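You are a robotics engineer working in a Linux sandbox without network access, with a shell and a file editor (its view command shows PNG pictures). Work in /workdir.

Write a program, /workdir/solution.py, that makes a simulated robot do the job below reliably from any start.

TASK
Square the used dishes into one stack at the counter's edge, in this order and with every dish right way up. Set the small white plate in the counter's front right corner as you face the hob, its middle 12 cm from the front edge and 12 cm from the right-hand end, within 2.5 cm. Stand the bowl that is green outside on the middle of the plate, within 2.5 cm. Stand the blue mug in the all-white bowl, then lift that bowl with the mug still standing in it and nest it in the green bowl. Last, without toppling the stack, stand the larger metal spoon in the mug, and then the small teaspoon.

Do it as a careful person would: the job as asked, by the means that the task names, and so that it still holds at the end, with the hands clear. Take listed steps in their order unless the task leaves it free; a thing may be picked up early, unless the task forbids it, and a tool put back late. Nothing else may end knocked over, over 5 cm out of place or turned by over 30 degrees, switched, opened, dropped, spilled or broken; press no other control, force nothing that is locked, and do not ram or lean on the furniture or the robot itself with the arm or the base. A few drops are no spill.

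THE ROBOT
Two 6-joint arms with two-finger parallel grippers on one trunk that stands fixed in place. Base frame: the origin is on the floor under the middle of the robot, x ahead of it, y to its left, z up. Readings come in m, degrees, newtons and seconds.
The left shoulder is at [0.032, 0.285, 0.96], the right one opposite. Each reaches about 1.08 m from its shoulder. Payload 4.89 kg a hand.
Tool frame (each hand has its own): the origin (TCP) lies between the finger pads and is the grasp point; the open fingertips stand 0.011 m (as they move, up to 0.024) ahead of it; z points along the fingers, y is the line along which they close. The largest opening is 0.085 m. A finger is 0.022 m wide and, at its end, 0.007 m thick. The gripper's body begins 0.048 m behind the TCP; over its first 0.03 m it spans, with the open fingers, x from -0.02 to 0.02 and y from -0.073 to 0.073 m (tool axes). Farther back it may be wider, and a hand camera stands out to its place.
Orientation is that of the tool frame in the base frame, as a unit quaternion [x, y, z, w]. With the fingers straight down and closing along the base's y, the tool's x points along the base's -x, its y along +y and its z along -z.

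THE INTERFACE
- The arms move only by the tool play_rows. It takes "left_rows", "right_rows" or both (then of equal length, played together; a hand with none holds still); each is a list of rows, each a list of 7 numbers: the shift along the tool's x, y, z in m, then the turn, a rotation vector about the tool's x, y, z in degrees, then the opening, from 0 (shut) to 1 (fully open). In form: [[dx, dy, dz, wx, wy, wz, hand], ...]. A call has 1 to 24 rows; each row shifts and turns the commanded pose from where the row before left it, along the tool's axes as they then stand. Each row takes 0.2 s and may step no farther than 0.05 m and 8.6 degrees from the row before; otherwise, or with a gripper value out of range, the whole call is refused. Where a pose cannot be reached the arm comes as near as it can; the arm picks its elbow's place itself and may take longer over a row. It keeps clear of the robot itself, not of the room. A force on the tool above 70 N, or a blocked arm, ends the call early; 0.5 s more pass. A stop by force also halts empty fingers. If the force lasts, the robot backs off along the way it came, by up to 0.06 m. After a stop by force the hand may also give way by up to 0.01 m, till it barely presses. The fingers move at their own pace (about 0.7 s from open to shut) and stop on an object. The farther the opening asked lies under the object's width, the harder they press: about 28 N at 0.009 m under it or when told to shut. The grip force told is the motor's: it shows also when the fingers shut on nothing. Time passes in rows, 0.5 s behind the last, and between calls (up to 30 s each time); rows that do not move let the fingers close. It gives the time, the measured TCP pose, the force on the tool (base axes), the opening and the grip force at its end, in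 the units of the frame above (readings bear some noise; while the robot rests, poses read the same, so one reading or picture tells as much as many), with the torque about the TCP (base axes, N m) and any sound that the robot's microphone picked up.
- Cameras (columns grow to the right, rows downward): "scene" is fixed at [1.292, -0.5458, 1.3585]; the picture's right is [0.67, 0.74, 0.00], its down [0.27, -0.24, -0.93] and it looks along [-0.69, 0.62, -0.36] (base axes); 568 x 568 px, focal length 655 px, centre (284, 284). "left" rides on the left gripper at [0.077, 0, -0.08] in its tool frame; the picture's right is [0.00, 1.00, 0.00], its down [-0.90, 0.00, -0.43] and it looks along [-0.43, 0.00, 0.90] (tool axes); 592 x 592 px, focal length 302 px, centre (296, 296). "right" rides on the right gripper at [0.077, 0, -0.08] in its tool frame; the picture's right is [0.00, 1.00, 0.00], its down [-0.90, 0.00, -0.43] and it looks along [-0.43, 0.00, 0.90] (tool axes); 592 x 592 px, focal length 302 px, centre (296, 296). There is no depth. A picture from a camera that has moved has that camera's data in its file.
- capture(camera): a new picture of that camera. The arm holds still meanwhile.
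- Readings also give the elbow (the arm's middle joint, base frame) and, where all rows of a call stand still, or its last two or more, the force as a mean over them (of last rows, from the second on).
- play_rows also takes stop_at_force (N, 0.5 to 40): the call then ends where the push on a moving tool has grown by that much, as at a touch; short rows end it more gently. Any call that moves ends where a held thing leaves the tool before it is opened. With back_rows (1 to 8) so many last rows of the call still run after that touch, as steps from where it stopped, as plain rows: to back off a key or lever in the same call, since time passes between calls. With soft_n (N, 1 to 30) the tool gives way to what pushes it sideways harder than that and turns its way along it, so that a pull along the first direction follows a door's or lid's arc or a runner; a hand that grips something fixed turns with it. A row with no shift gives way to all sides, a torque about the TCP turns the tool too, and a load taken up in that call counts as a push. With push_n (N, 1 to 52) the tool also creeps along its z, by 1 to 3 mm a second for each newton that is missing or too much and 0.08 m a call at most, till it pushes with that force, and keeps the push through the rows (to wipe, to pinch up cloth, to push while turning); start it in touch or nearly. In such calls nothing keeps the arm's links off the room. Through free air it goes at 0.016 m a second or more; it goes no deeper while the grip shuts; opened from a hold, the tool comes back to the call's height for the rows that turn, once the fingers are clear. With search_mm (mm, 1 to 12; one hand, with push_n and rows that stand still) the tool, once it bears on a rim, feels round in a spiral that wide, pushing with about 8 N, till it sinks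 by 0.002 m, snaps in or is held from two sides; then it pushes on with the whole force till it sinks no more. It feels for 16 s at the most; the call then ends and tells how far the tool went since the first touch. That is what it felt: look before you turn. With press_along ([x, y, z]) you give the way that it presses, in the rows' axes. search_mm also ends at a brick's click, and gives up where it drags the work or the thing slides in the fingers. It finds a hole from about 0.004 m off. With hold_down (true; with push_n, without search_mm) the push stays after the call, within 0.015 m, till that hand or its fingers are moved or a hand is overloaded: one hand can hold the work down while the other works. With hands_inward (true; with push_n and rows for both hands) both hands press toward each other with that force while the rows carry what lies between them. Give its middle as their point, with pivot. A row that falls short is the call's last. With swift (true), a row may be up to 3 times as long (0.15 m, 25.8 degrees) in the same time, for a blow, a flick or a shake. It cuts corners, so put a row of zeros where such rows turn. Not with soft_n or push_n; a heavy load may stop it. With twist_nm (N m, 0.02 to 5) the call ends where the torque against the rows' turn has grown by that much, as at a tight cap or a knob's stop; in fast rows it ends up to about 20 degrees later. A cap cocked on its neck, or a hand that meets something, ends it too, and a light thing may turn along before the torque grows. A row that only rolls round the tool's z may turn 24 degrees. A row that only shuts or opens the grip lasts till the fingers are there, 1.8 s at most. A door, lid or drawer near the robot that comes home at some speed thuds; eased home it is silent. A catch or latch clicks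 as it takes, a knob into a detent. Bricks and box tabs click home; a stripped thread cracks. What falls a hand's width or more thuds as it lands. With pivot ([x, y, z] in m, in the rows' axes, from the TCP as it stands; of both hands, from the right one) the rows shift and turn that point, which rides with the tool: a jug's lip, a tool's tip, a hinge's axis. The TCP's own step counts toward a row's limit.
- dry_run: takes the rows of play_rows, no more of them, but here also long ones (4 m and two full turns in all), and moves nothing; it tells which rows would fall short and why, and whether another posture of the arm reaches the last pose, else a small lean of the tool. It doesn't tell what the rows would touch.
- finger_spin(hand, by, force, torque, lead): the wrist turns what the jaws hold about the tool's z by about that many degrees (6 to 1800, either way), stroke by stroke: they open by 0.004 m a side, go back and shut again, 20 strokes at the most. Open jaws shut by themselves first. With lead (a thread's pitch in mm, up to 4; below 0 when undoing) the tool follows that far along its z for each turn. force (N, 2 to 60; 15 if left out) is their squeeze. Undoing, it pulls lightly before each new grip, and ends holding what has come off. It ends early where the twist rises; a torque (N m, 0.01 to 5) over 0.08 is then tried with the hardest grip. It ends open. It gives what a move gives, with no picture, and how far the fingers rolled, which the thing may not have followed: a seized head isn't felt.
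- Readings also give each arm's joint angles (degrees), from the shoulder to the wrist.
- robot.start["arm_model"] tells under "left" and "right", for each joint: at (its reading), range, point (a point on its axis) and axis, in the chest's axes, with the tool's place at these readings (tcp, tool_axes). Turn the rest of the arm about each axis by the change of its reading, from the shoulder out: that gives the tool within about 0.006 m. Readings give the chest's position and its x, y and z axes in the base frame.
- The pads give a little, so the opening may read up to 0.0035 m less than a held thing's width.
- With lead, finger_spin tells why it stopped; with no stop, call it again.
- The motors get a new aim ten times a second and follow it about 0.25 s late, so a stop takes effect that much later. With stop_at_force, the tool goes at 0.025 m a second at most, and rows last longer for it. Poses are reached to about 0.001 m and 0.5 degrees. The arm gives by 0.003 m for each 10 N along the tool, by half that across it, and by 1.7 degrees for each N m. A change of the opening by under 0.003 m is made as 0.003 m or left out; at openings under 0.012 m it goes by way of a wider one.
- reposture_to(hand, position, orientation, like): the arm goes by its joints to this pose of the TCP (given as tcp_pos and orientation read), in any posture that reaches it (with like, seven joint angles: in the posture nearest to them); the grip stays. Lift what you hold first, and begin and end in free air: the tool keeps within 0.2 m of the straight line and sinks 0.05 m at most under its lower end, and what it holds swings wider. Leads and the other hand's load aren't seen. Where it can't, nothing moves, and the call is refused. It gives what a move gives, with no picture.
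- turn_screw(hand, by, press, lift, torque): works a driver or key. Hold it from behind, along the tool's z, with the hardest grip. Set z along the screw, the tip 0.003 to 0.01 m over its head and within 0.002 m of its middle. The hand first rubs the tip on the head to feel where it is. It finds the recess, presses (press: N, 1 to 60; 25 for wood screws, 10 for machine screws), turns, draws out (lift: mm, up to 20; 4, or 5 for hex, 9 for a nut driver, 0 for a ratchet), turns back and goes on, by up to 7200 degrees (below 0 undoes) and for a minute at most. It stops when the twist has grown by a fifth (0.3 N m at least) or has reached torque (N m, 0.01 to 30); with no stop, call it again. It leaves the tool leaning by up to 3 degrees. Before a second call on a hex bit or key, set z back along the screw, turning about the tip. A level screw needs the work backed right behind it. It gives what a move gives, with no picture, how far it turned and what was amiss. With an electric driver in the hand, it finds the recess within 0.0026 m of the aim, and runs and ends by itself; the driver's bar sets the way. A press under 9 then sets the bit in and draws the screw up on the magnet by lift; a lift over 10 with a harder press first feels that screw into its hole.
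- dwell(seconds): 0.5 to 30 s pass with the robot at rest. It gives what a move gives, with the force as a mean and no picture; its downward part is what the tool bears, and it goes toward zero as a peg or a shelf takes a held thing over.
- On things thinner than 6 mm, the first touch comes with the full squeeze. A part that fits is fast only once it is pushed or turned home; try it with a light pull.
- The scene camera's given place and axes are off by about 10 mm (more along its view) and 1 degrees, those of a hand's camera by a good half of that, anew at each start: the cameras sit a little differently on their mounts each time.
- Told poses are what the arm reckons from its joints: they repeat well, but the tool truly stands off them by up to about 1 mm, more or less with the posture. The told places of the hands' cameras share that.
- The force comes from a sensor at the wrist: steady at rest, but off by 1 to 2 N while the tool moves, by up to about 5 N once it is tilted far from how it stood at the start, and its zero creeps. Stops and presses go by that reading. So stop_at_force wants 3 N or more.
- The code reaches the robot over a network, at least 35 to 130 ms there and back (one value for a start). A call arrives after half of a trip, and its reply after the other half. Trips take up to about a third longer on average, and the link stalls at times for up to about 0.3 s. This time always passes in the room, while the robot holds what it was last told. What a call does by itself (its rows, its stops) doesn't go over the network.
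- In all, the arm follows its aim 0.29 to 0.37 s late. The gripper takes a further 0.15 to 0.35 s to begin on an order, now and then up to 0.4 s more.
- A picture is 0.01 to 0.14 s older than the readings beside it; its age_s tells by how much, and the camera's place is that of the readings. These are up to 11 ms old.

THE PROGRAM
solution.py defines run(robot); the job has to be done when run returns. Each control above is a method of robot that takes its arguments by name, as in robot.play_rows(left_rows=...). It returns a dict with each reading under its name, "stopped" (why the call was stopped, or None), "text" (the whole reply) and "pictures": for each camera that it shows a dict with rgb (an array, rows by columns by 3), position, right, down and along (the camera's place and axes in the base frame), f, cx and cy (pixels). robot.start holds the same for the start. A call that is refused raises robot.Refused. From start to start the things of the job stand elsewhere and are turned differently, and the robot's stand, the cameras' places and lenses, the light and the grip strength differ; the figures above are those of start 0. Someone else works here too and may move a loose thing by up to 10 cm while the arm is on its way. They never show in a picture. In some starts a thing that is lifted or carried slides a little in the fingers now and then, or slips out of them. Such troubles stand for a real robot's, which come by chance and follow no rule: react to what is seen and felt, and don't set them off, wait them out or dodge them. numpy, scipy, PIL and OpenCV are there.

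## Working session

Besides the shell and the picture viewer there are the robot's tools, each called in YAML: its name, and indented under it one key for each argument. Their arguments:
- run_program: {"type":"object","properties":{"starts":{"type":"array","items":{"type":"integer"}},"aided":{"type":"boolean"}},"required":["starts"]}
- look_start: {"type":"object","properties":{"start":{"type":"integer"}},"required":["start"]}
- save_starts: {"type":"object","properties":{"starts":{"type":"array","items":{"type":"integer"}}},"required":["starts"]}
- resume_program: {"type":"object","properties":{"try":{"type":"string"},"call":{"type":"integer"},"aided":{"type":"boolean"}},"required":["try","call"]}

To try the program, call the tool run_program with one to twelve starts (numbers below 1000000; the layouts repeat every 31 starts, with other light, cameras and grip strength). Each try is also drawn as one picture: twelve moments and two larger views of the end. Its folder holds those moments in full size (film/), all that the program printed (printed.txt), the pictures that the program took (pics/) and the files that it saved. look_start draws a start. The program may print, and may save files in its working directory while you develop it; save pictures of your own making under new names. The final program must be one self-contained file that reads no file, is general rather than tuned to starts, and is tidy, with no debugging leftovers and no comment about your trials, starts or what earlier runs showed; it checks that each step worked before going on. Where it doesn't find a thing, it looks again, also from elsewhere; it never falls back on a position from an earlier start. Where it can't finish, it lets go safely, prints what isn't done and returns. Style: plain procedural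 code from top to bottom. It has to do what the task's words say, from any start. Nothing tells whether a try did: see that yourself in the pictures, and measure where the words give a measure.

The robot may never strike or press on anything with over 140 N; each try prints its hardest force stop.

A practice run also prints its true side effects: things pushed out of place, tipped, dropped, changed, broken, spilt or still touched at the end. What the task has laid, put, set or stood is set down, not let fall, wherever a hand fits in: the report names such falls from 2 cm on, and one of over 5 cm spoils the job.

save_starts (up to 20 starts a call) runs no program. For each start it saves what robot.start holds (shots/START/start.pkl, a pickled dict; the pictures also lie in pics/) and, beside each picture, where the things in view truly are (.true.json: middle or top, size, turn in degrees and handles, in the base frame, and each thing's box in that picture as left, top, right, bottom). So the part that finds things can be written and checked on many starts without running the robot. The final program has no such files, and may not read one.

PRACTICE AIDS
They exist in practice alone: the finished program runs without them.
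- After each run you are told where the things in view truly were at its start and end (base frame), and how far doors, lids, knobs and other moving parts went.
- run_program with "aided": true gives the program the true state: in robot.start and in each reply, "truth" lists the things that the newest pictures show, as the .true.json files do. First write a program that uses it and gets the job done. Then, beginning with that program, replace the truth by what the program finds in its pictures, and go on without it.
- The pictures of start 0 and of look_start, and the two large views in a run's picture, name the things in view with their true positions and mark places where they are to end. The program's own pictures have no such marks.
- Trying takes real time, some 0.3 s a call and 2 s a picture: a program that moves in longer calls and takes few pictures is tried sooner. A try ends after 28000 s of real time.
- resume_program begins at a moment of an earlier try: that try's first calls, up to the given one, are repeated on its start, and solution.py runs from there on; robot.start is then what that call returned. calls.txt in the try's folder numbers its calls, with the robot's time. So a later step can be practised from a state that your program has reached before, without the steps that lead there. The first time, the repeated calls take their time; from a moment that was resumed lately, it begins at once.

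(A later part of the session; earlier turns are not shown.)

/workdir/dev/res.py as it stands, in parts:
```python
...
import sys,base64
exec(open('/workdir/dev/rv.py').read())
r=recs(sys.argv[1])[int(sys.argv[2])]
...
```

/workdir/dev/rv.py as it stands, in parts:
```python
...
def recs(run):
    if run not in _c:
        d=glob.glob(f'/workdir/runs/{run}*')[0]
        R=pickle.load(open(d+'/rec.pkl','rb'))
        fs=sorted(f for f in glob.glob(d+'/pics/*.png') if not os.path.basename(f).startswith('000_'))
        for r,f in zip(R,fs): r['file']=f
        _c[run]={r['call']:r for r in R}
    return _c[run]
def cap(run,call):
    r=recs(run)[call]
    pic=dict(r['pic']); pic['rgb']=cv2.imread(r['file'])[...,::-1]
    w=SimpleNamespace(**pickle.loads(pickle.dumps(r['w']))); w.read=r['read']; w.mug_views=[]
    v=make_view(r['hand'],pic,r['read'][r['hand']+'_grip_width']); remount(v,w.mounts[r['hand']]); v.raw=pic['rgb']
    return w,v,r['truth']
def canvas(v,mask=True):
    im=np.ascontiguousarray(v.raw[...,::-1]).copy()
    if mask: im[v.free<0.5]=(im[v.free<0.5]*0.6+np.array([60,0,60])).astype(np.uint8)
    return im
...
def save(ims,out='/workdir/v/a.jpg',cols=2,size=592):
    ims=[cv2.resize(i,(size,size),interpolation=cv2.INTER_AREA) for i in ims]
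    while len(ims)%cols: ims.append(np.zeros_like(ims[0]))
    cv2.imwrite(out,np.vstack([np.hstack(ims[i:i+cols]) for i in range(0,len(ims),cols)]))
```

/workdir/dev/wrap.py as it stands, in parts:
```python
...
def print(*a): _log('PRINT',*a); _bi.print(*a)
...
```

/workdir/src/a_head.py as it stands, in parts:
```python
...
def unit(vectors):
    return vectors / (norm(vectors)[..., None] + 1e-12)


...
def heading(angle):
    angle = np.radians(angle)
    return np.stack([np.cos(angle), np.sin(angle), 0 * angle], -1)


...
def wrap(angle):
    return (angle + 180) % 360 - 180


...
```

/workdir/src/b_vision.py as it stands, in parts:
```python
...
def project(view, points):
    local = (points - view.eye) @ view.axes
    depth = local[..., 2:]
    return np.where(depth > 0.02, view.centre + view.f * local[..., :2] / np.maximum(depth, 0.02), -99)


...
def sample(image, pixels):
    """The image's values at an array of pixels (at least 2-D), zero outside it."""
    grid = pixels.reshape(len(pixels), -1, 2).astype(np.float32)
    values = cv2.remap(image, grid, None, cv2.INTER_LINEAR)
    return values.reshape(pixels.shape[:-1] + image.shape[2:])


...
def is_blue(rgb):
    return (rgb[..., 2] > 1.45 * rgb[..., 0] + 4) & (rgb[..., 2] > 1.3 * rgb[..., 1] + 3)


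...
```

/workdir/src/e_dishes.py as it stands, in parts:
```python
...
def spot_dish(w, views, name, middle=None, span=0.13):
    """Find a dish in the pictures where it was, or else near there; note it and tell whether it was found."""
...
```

```bash
cd /workdir; cut -c1-170 runs/017*/log.txt | head -90
```

```text
[88] spot mug True sup [1.0] [ 571.5 -281.2 1045.6] tilt 2.7 err[ 0.4 -3.8 -2.9] T(yaw -5 tilt 6) handle 356
[91] spoon large spoon True score 0.46 [566.6 688.2 910.3] yaw -46 [ 14.7 -16.4] T(yaw 148 tilt 0)
[93] spoon large spoon True score 0.69 [696.9 586.6 910.3] yaw 148 [-1.2 -0.2] T(yaw 148 tilt 0)
[93] PLAN large spoon ('left', (35, 0))
[95] spoon large spoon True score 0.70 [697.3 587.4 910.3] yaw 148 [-0.8  0.6] T(yaw 148 tilt 0)
[97] spoon large spoon True score 0.57 [697.7 587.5 910.3] yaw 148 [-0.6  0.4] T(yaw 148 tilt 0)
[98]    . left n4 [0.6404, 0.623, 0.9441] F [-0.5, -0.9, 0.6] w 0.0251 gf 0.1 
[99]    . left n7 [0.6411, 0.6226, 0.936] F [0.0, -0.9, 1.4] w 0.0251 gf 0.2 in row 6 (left hand): TOUCH; the c
[100]    . left n3 [0.6412, 0.6225, 0.9363] F [-0.1, -0.6, 1.8] w 0.0092 gf 27.6 
[101]    . left n7 [0.6403, 0.6231, 0.9611] F [-0.7, -0.5, -0.9] w 0.0092 gf 27.6 
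[101] PLAN upright (-110, -35)
[101] route left zmax 1.192 zmed 1.077 n 65
[102]    . left n24 [0.707, 0.1583, 1.0792] F [-0.2, 1.0, -0.9] w 0.0092 gf 27.4 
[103]    . left n23 [0.5602, -0.2723, 1.1934] F [0.2, 0.5, -1.8] w 0.0092 gf 27.7 
[104] gauge large spoon tip [90.5 -0.  82.7] mid [12.4 -0.  29.4] true [11.7  0.2 30.3] T(yaw 33 tilt 81)
[104] spot mug True sup [0.8] [ 569.9 -283.8 1047.4] tilt 5.8 err[-1.2 -6.4 -1.1] T(yaw -5 tilt 6) handle 356
[105]    . left n5 [0.5538, -0.2853, 1.1936] F [-0.2, -0.2, -1.5] w 0.0092 gf 27.4 
[106]    . left n12 [0.5538, -0.2858, 1.1343] F [0.0, -0.2, -1.1] w 0.0092 gf 28.2 
[107]    . left n22 [0.564, -0.2718, 1.0826] F [-0.7, -0.5, -0.1] w 0.0092 gf 27.9 in row 21 (left hand): TOUCH; the 
[108]    . left n3 [0.5632, -0.2722, 1.0827] F [-0.7, 0.0, -1.1] w 0.0216 gf 0.1 
[113] spot mug True sup [0.97] [ 570.8 -283.4 1045.5] tilt 3.4 err[-0.3 -5.1 -3. ] T(yaw -5 tilt 8) handle 0
[113] handle large spoon 234 T(yaw 48 tilt 49)
[116] spoon teaspoon True score 0.80 [523.9 329.2 910.3] yaw 72 [-0.5 -0.2] T(yaw 72 tilt 0)
[118] spoon teaspoon True score 0.78 [523.5 329.5 910.3] yaw 72 [-0.7 -0. ] T(yaw 72 tilt 0)
[118] PLAN teaspoon ('left', (35, 0))
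[121] spoon teaspoon True score 0.75 [524.7 329.5 910.3] yaw 72 [ 0.5 -0. ] T(yaw 72 tilt 0)
[123] spoon teaspoon True score 0.74 [524.1 329.3 910.3] yaw 72 [-0.  -0.2] T(yaw 72 tilt 0)
[124]    . left n4 [0.5379, 0.3716, 0.945] F [1.0, 0.6, 0.0] w 0.0251 gf 0.0 
[125]    . left n7 [0.5378, 0.3715, 0.9358] F [1.4, 0.5, 0.7] w 0.0251 gf 0.0 in row 7 (left hand): TOUCH; the c
[126]    . left n3 [0.5377, 0.3715, 0.9361] F [1.5, 0.2, 1.6] w 0.0073 gf 28.2 
[127]    . left n7 [0.5383, 0.3707, 0.9606] F [1.1, 1.1, -0.9] w 0.0073 gf 27.8 
[127] PLAN upright (-80, 35)
[127] route left zmax 1.167 zmed 1.064 n 49
[128]    . left n24 [0.6288, -0.0601, 1.1014] F [-0.3, 0.6, -1.0] w 0.0073 gf 27.7 
[129]    . left n12 [0.5757, -0.2711, 1.1678] F [-0.2, 0.6, -1.5] w 0.0073 gf 27.9 
[130] gauge teaspoon tip [68.  -0.  71.1] mid [10.5 -0.  31.2] true [10.8  0.3 31.1] T(yaw 130 tilt 79)
[130] spot mug True sup [0.82] [ 569.2 -286.7 1046.5] tilt 7.6 err[-1.9 -8.3 -2. ] T(yaw -5 tilt 8) handle 0
[131]    . left n6 [0.5813, -0.2876, 1.1701] F [-0.1, 0.7, -1.5] w 0.0073 gf 26.7 
[132]    . left n13 [0.5818, -0.2871, 1.1088] F [-0.1, 0.9, -0.5] w 0.0073 gf 27.8 
[133]    . left n21 [0.5791, -0.2732, 1.0565] F [0.4, 0.1, -0.5] w 0.0073 gf 27.9 in row 20 (left hand): TOUCH; the 
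[134]    . left n3 [0.5787, -0.2734, 1.0565] F [0.1, 0.6, -1.0] w 0.0213 gf 0.0 
[139] spot mug True sup [0.94] [ 571.7 -281.7 1045.2] tilt 2.7 err[-0.4 -3.7 -3.3] T(yaw -6 tilt 7) handle 356
[139] handle teaspoon 237 T(yaw 116 tilt 53)
[140] PRINT The stack stands in the corner with both spoons in the mug.
[140] real time 369
```

View /workdir/runs/017_start0/film.png

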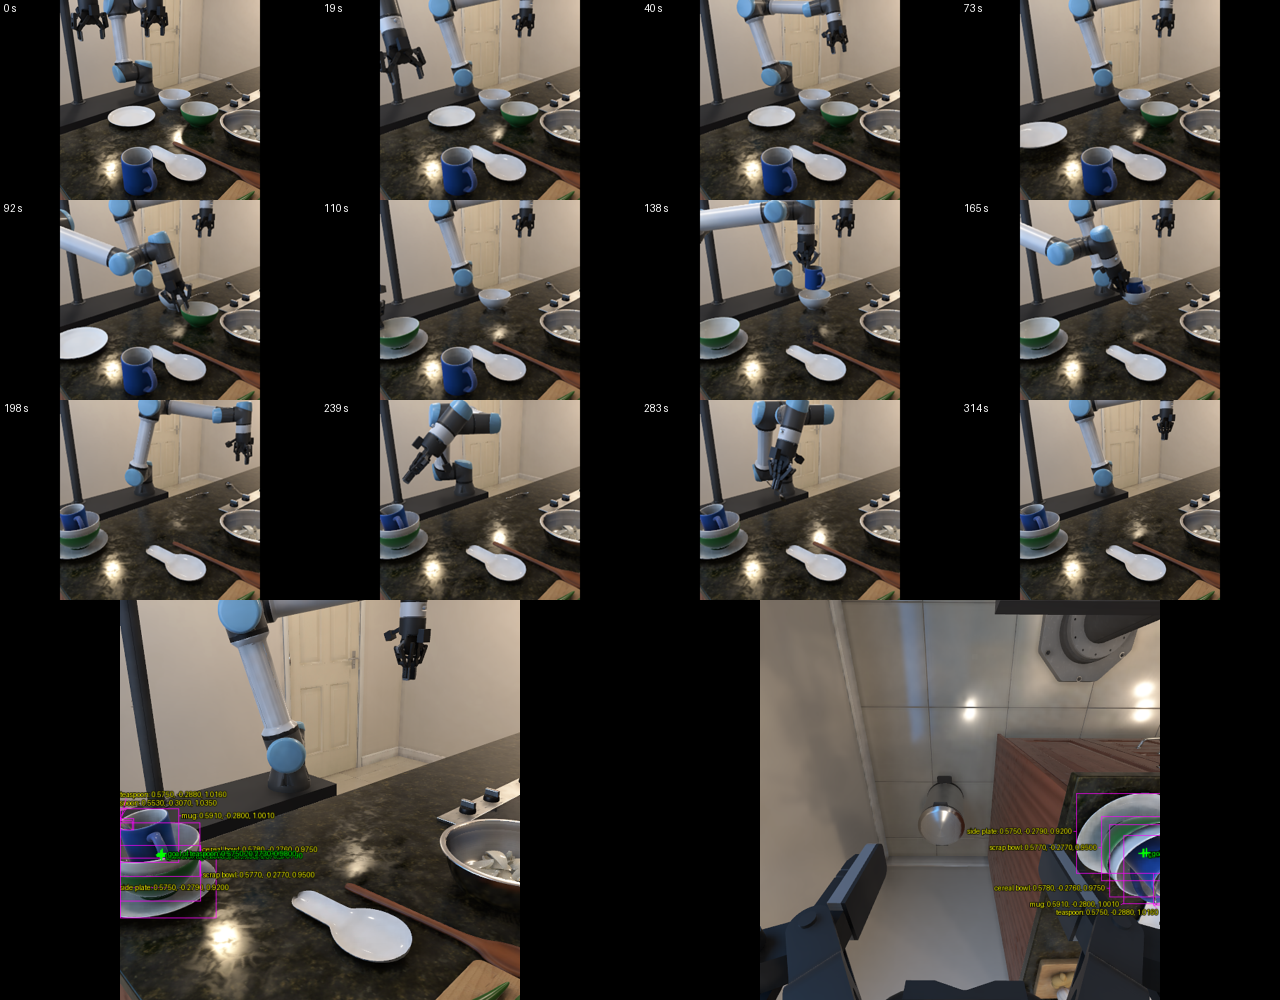

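```bash
cd /workdir; cat > dev/s3.py <<'E'
exec(open('/workdir/dev/rv.py').read())
run=sys.argv[1]
ims=[]
for call in map(int,sys.argv[2:]):
    w,v,T=cap(run,call)
    im=canvas(v,False); cv2.putText(im,str(call),(4,20),0,0.7,(0,255,255),2)
    ims.append(im)
save(ims,cols=min(3,len(ims)),size=500)
E
python3 dev/s3.py 017 88 104 113 130 139
```

```text
(no output)
```

View /workdir/v/a.jpg

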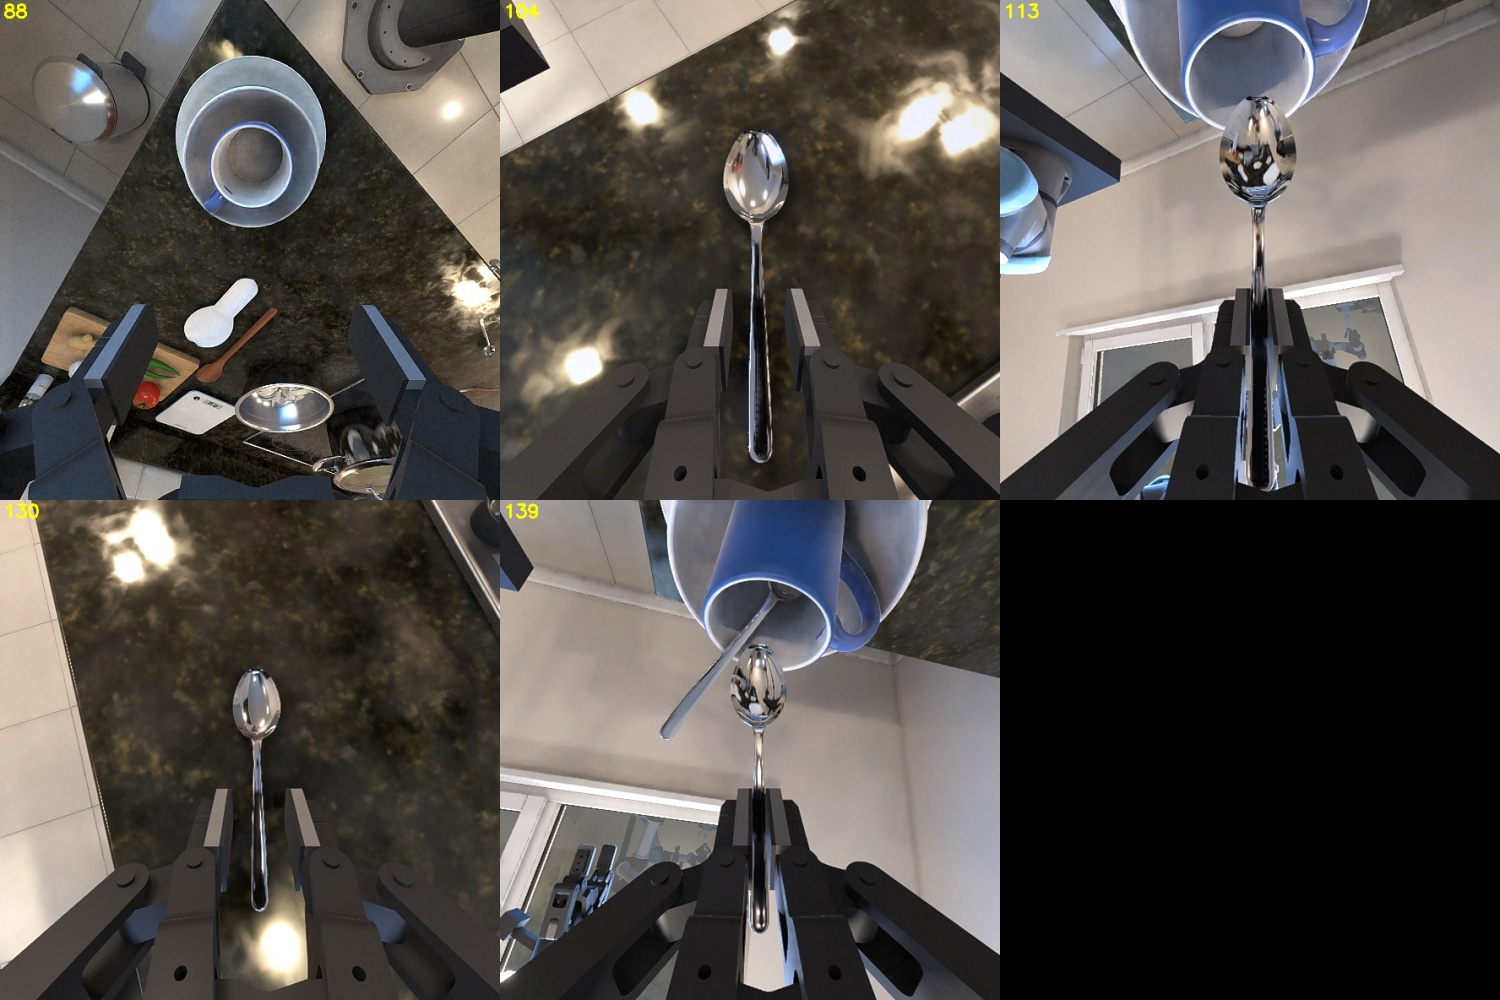

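```bash
cd /workdir; python3 - <<'E'
p='dev/rv.py'; s=open(p).read()
s=s.replace("for r,f in zip(R,fs): r['file']=f","for r,f in zip(R[::-1],fs[::-1]): r['file']=f")
open(p,'w').write(s)
E
ls runs; grep -h -i "mug" runs/010_start1/log.txt runs/010_start2/log.txt runs/010_start3/log.txt runs/009*/log.txt | cut -c1-200 | head -40; grep -n -i "mug" dev/e7.py | head -20; grep -E "mug" runs/016_start0/log.txt runs/016_start3/log.txt | grep -v PRINT| cut -c1-190
```

```text
002_start0
003_start4
004_start4
005_start4
006_start4
007_start4
008_start4
009_start0
009_start1
009_start2
009_start4
010_start1
010_start2
010_start3
011_start2
012_start4
013_start11
013_start14
013_start15
013_start17
013_start18
013_start5
013_start6
013_start7
013_start8
013_start9
014_start0
015_start0
016_start0
016_start3
017_start0
   REL grip mug [ 40.  11. -47.] z 0.958 tilt 0 yaw -48.0 w 0.0056 gf 30.2 Fz 1.1  
   REL lift mug [ 39.  11. -47.] z 1.05 tilt 1 yaw -47.0 w 0.0056 gf 30.0 Fz -3.4  
   REL half mug [ 39.  11. -48.] z 1.051 tilt 1 yaw -47.0 w 0.0056 gf 29.9 Fz -3.0  
   REL over mug [ 38.  10. -48.] z 1.05 tilt 1 yaw -50.0 w 0.0056 gf 29.9 Fz -3.0  
   REL down mug [ 38.  10. -47.] z 0.971 tilt 0 yaw -50.0 w 0.0056 gf 29.7 Fz -2.4 stopped in row 23 (right hand): the force on the tool change 
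   REL free mug [  40.    8. -214.] z 0.97 tilt 1 yaw -51.0 w 0.026 gf 0.1 Fz -0.3  
   REL grip cereal bowl [ 25.  71. -41.] z 0.944 tilt 0 yaw 90.0 w 0.0056 gf 29.8 Fz 0.4  mug tilt 1
   REL lift cereal bowl [ 25.  71. -42.] z 1.04 tilt 1 yaw 90.0 w 0.0056 gf 30.0 Fz -6.5  mug tilt 1
   REL half cereal bowl [ 24.  68. -54.] z 1.023 tilt 9 yaw 90.0 w 0.0072 gf 30.8 Fz -7.0  mug tilt 8
   REL over cereal bowl [ 25.  67. -55.] z 1.024 tilt 9 yaw 90.0 w 0.0072 gf 30.5 Fz -5.7  mug tilt 9
   REL down cereal bowl [ 26.  72. -44.] z 0.975 tilt 0 yaw 90.0 w 0.0056 gf 29.5 Fz -4.7 stopped in row 18 (right hand): the force on the tool change mug tilt 1
   REL free cereal bowl [  32.   84. -201.] z 0.975 tilt 0 yaw 90.0 w 0.02 gf 0.1 Fz -0.4  mug tilt 1
    TRUE mug [0.531, -0.237, 1.001] yaw -51.0 tilt 1 [[0.566, -0.278, 1.008]]
   REL grip mug [ 34.  40. -46.] z 0.958 tilt 0 yaw 70.0 w 0.0065 gf 37.5 Fz 1.3  
   REL lift mug [ 34.  38. -51.] z 1.047 tilt 2 yaw 70.0 w 0.006 gf 37.0 Fz -3.1  
   REL half mug [ 34.  38. -51.] z 1.048 tilt 2 yaw 70.0 w 0.006 gf 37.3 Fz -3.6  
   REL over mug [ 34.  38. -51.] z 1.048 tilt 2 yaw 70.0 w 0.006 gf 37.2 Fz -3.1  
   REL down mug [ 34.  40. -49.] z 0.972 tilt 1 yaw 70.0 w 0.006 gf 37.2 Fz -3.0 stopped in row 22 (right hand): the force on the tool change 
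   REL free mug [  34.   42. -217.] z 0.97 tilt 2 yaw 72.0 w 0.026 gf 0.0 Fz -0.5  
   REL grip cereal bowl [ 74.  13. -41.] z 0.944 tilt 0 yaw -91.0 w 0.0053 gf 36.3 Fz 0.6  mug tilt 3
   REL lift cereal bowl [ 74.  13. -42.] z 1.038 tilt 0 yaw -91.0 w 0.0055 gf 35.8 Fz -6.2  mug tilt 3
   REL half cereal bowl [ 74.  13. -41.] z 1.038 tilt 0 yaw -91.0 w 0.0055 gf 35.9 Fz -6.1  mug tilt 3
   REL over cereal bowl [ 74.  13. -41.] z 1.039 tilt 0 yaw -91.0 w 0.0055 gf 36.3 Fz -5.9  mug tilt 3
   REL down cereal bowl [ 74.  13. -41.] z 0.975 tilt 0 yaw -91.0 w 0.0055 gf 36.4 Fz -4.5 stopped in row 19 (right hand): the force on the tool change mug tilt 3
   REL free cereal bowl [  88.   15. -199.] z 0.975 tilt 0 yaw -91.0 w 0.02 gf 0.0 Fz 0.1  mug tilt 3
    TRUE mug [0.528, -0.322, 1.001] yaw 71.0 tilt 3 [[0.545, -0.271, 1.007]]
   REL grip mug [ 45.  20. -46.] z 0.958 tilt 0 yaw -12.0 w 0.0064 gf 28.2 Fz 1.4  
   REL lift mug [ 44.  19. -47.] z 1.051 tilt 2 yaw -12.0 w 0.0064 gf 28.2 Fz -3.2  
   REL half mug [ 44.  19. -47.] z 1.051 tilt 2 yaw -12.0 w 0.0064 gf 27.5 Fz -3.0  
   REL over mug [ 44.  19. -48.] z 1.051 tilt 2 yaw -12.0 w 0.0064 gf 28.1 Fz -2.9  
   REL down mug [ 44.  19. -47.] z 0.971 tilt 1 yaw -12.0 w 0.0064 gf 27.2 Fz -1.8 stopped in row 23 (right hand): the force on the tool change 
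   REL free mug [  44.   18. -212.] z 0.971 tilt 2 yaw -12.0 w 0.0252 gf 0.0 Fz -0.2  
   REL grip cereal bowl [ 27.  70. -41.] z 0.944 tilt 1 yaw 80.0 w 0.0036 gf 24.5 Fz 0.1  mug tilt 4
   REL lift cereal bowl [ 26.  67. -48.] z 1.032 tilt 5 yaw 80.0 w 0.0048 gf 25.9 Fz -6.9  mug tilt 10
   REL half cereal bowl [ 25.  67. -47.] z 1.03 tilt 5 yaw 80.0 w 0.0052 gf 26.2 Fz -6.7  mug tilt 11
   REL over cereal bowl [ 26.  67. -48.] z 1.032 tilt 5 yaw 80.0 w 0.0052 gf 26.1 Fz -6.3  mug tilt 10
   REL down cereal bowl [ 26.  70. -41.] z 0.975 tilt 0 yaw 80.0 w 0.0036 gf 24.4 Fz -3.9 stopped in row 19 (right hand): the force on the tool change mug tilt 5
   REL free cereal bowl [  31.   83. -198.] z 0.975 tilt 0 yaw 80.0 w 0.02 gf 0.1 Fz -0.6  mug tilt 5
    TRUE mug [0.534, -0.23, 1.002] yaw -14.0 tilt 5 [[0.586, -0.243, 1.009]]
4:    print('   REL',tag,name,np.round(c*1000),'z',t['centre'][2],'tilt',t['tilt'],'yaw',t['yaw'],'w',s[h+'_grip_width'],'gf',s[h+'_gripper_force'],'Fz',s[h+'_wrist_force'][2],(s['stopped'] or '')[:60], ('mug tilt %d'%T['mug']['tilt']) if name=='cereal bowl' else '')
37:    def mug(t):
38:        c=mug_centre(t); c[2]=top+0.095
44:    transfer(robot,'right','mug',mug,lambda:np.array(T['cereal bowl']['centre']),0.095,0.3,0)
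45:    az=min([a for a in range(-170,-40,10) if -0.6<np.cos(np.radians(a-T['mug']['yaw']))<0.6],key=lambda a:abs(a+110))
47:    show(robot,'right','side plate','scrap bowl','cereal bowl','mug')
runs/016_start0/log.txt:[23] spot mug True sup [1.0] [ 867.9 -247.  1005. ] tilt 0.7 err[ 0.8 -1.   0.5] T(yaw -3 tilt 0) handle 0
runs/016_start0/log.txt:[53] PLAN mug right az -160 z [  0.   0. -10.] spin 0
runs/016_start0/log.txt:[55] spot mug True sup [1.0] [ 869.  -248.  1001.4] tilt 1.1 err[ 1.9 -2.  -3.1] T(yaw -3 tilt 0) handle 356
runs/016_start0/log.txt:[57] spot mug True sup [1.0] [ 868.9 -248.  1002.2] tilt 1.1 err[ 1.9 -2.  -2.3] T(yaw -3 tilt 0) handle 356
runs/016_start0/log.txt:[63] gauge mug sup [0.9, 0.93, 0.93, 0.43] [-1.2 37.2 -2.5] tilt 1.8 err[ 3.4 -1.4 -0.9] T(yaw -5 tilt 1)
runs/016_start0/log.txt:[68] spot mug True sup [1.0] [ 560.8  199.  1014.2] tilt 0.3 err[ 2.7 -2.  -3.3] T(yaw -6 tilt 1) handle 352
runs/016_start0/log.txt:[83] spot mug True sup [0.97] [ 572.  -280.2 1046. ] tilt 6.0 err[ 0.9 -2.9 -2.5] T(yaw -5 tilt 6) handle 336
runs/016_start0/log.txt:[85] spot mug True sup [1.0] [ 571.7 -281.2 1045.7] tilt 2.9 err[ 0.6 -3.8 -2.8] T(yaw -5 tilt 6) handle 0
runs/016_start3/log.txt:[23] spot mug True sup [0.94] [ 764.7 -184.6 1007.3] tilt 0.9 err[ 2.2 -0.2  2.8] T(yaw -14 tilt 0) handle 348
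runs/016_start3/log.txt:[54] PLAN mug right az -180 z [  0.   0. -10.] spin 0
runs/016_start3/log.txt:[56] spot mug True sup [1.0] [ 764.7 -185.1 1005.5] tilt 1.1 err[ 2.1 -0.7  1. ] T(yaw -14 tilt 0) handle 348
runs/016_start3/log.txt:[58] spot mug True sup [1.0] [ 764.3 -185.5 1005.6] tilt 1.0 err[ 1.7 -1.1  1.1] T(yaw -14 tilt 0) handle 348
runs/016_start3/log.txt:[64] gauge mug sup [0.88, 0.88, 0.65, 0.47] [-1.3 36.4 -3.9] tilt 1.4 err[ 2.3 -1.5  1.6] T(yaw -15 tilt 2)
runs/016_start3/log.txt:[69] spot mug True sup [1.0] [ 455.7  215.7 1018.5] tilt 1.3 err[ 3.  -0.2 -0. ] T(yaw -15 tilt 2) handle 344
runs/016_start3/log.txt:[86] spot mug True sup [0.99] [ 521.5 -217.2 1048.3] tilt 3.3 err[ 4.5  3.9 -0.2] T(yaw -18 tilt 4) handle 336
runs/016_start3/log.txt:[88] spot mug True sup [1.0] [ 521.2 -218.1 1049. ] tilt 4.1 err[4.3 3.  0.5] T(yaw -18 tilt 4) handle 340
```

```bash
cd /workdir; cat > dev/s4.py <<'E'
exec(open('/workdir/dev/rv.py').read())
run=sys.argv[1]
ims=[];V=[]
for call in map(int,sys.argv[2:]):
    w,v,T=cap(run,call); V.append(v)
    c=project(v,w.rim[MUG].middle).astype(int); 
    im=canvas(v,False); im=cv2.copyMakeBorder(im,200,200,200,200,0)[c[1]+200-130:c[1]+200+130,c[0]+200-130:c[0]+200+130]
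    ims.append(cv2.resize(im,(520,520),interpolation=cv2.INTER_CUBIC))
save(ims,cols=min(3,len(ims)),size=500)
E
python3 dev/s4.py 017 88 113 139
```

```text
(no output)
```

View /workdir/v/a.jpg

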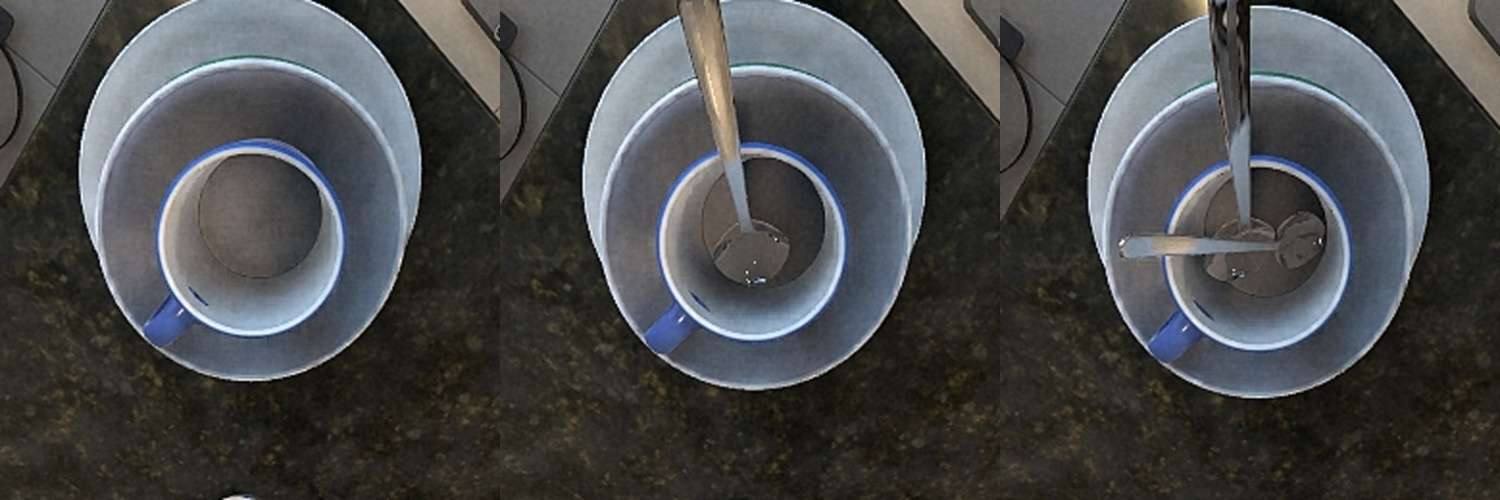

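```bash
cd /workdir; cat > dev/s5.py <<'E'
exec(open('/workdir/dev/rv.py').read())
def handle_scores(view, mouth):
    angle, skew, tilt = np.array(list(itertools.product(range(0, 360, 2), range(-45, 46, 9), (15, 30, 42)))).T
    shaft = heading(angle + skew) * np.sin(np.radians(tilt))[:, None] + UP * np.cos(np.radians(tilt))[:, None]
    points = mouth + 0.032 * heading(angle)[:, None] + np.linspace(-0.03, 0.025, 24)[:, None] * shaft[:, None]
    across = unit(np.cross(shaft[:, None], points - view.eye))
    left, middle, right = (np.log(sample(view.rgb, project(view, points + shift * across)) + 12)
                           for shift in (-0.007, 0, 0.007))
    ridge = np.minimum(np.abs(middle - left).max(-1), np.abs(middle - right).max(-1))
    ridge *= ~is_blue(np.exp(middle) - 12)
    return np.minimum(ridge, 0.25).mean(1).reshape(180, -1).max(1) / 0.25
if __name__=='__main__':
  run=sys.argv[1]
  for call in map(int,sys.argv[2:]):
    w,v,T=cap(run,call)
    spot_dish(w,[v],MUG,span=0)
    s=handle_scores(v,w.rim[MUG].middle)
    out=[]
    for _ in range(4):
        k=s.argmax(); out.append((2*k,round(float(s[k]),2))); s[np.abs(wrap(2*(np.arange(180)-k)))<20]=0
    print(call,out,[(n,(T[n]['yaw']+180)%360) for n in('spoon','teaspoon') if n in T and T[n]['centre'][2]>0.97],'mug',T['mug']['yaw'])
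E
python3 dev/s5.py 017 88 113 139 | sed 's/np.int64//g'; python3 dev/s5.py 016_start3 88 | sed 's/np.int64//g'
```

```text
88 [((198), 0.94), ((290), 0.88), ((164), 0.86), ((310), 0.85)] [] mug -5.0
113 [((222), 1.0), ((244), 1.0), ((278), 0.94), ((190), 0.89)] [('spoon', 228.0)] mug -5.0
139 [((220), 1.0), ((242), 1.0), ((286), 0.98), ((168), 0.97)] [('spoon', 216.0), ('teaspoon', 296.0)] mug -6.0
88 [((256), 0.99), ((224), 0.97), ((140), 0.87), ((0), 0.77)] [] mug -18.0
```

```bash
cd /workdir; cat > dev/s5.py <<'E'
exec(open('/workdir/dev/rv.py').read())
def handle_scores(view, mouth):
    angle, skew = np.array(list(itertools.product(range(360), range(-45, 46, 3)))).T
    shaft = 0.57 * heading(angle + skew) + 0.82 * UP
    points = mouth + 0.032 * heading(angle)[:, None] + np.linspace(-0.04, 0.025, 30)[:, None] * shaft[:, None]
    pixels = project(view, points)
    along = unit(pixels[:, -1:] - pixels[:, :1])
    slope = sample(np.dstack(np.gradient(view.grey)[::-1]), pixels)
    edge = np.abs(dot(slope, along[..., ::-1] * [1, -1])) - 2 * np.abs(dot(slope, along))
    edge *= ~is_blue(sample(view.rgb, pixels))
    return (np.clip(edge / 0.03, 0, 1)).mean(1).reshape(360, -1).max(1)
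if __name__=='__main__':
  run=sys.argv[1]
  for call in map(int,sys.argv[2:]):
    w,v,T=cap(run,call)
    spot_dish(w,[v],MUG,span=0)
    s=handle_scores(v,w.rim[MUG].middle)
    out=[]
    for _ in range(4):
        k=s.argmax(); out.append((k,round(float(s[k]),2))); s[np.abs(wrap((np.arange(360)-k)))<24]=0
    print(call,out,[(n,(T[n]['yaw']+180)%360) for n in('spoon','teaspoon') if n in T and T[n]['centre'][2]>0.97],'mug',T['mug']['yaw'])
E
python3 dev/s5.py 017 88 113 139 | sed 's/np.int64//g'; python3 dev/s5.py 016_start3 88 | sed 's/np.int64//g'
```

```text
88 [((201), 0.37), ((265), 0.27), ((168), 0.25), ((11), 0.23)] [] mug -5.0
113 [((237), 0.94), ((336), 0.48), ((201), 0.35), ((55), 0.24)] [('spoon', 228.0)] mug -5.0
139 [((292), 1.0), ((227), 1.0), ((143), 0.43), ((188), 0.39)] [('spoon', 216.0), ('teaspoon', 296.0)] mug -6.0
88 [((159), 0.48), ((235), 0.44), ((270), 0.3), ((302), 0.22)] [] mug -18.0
```

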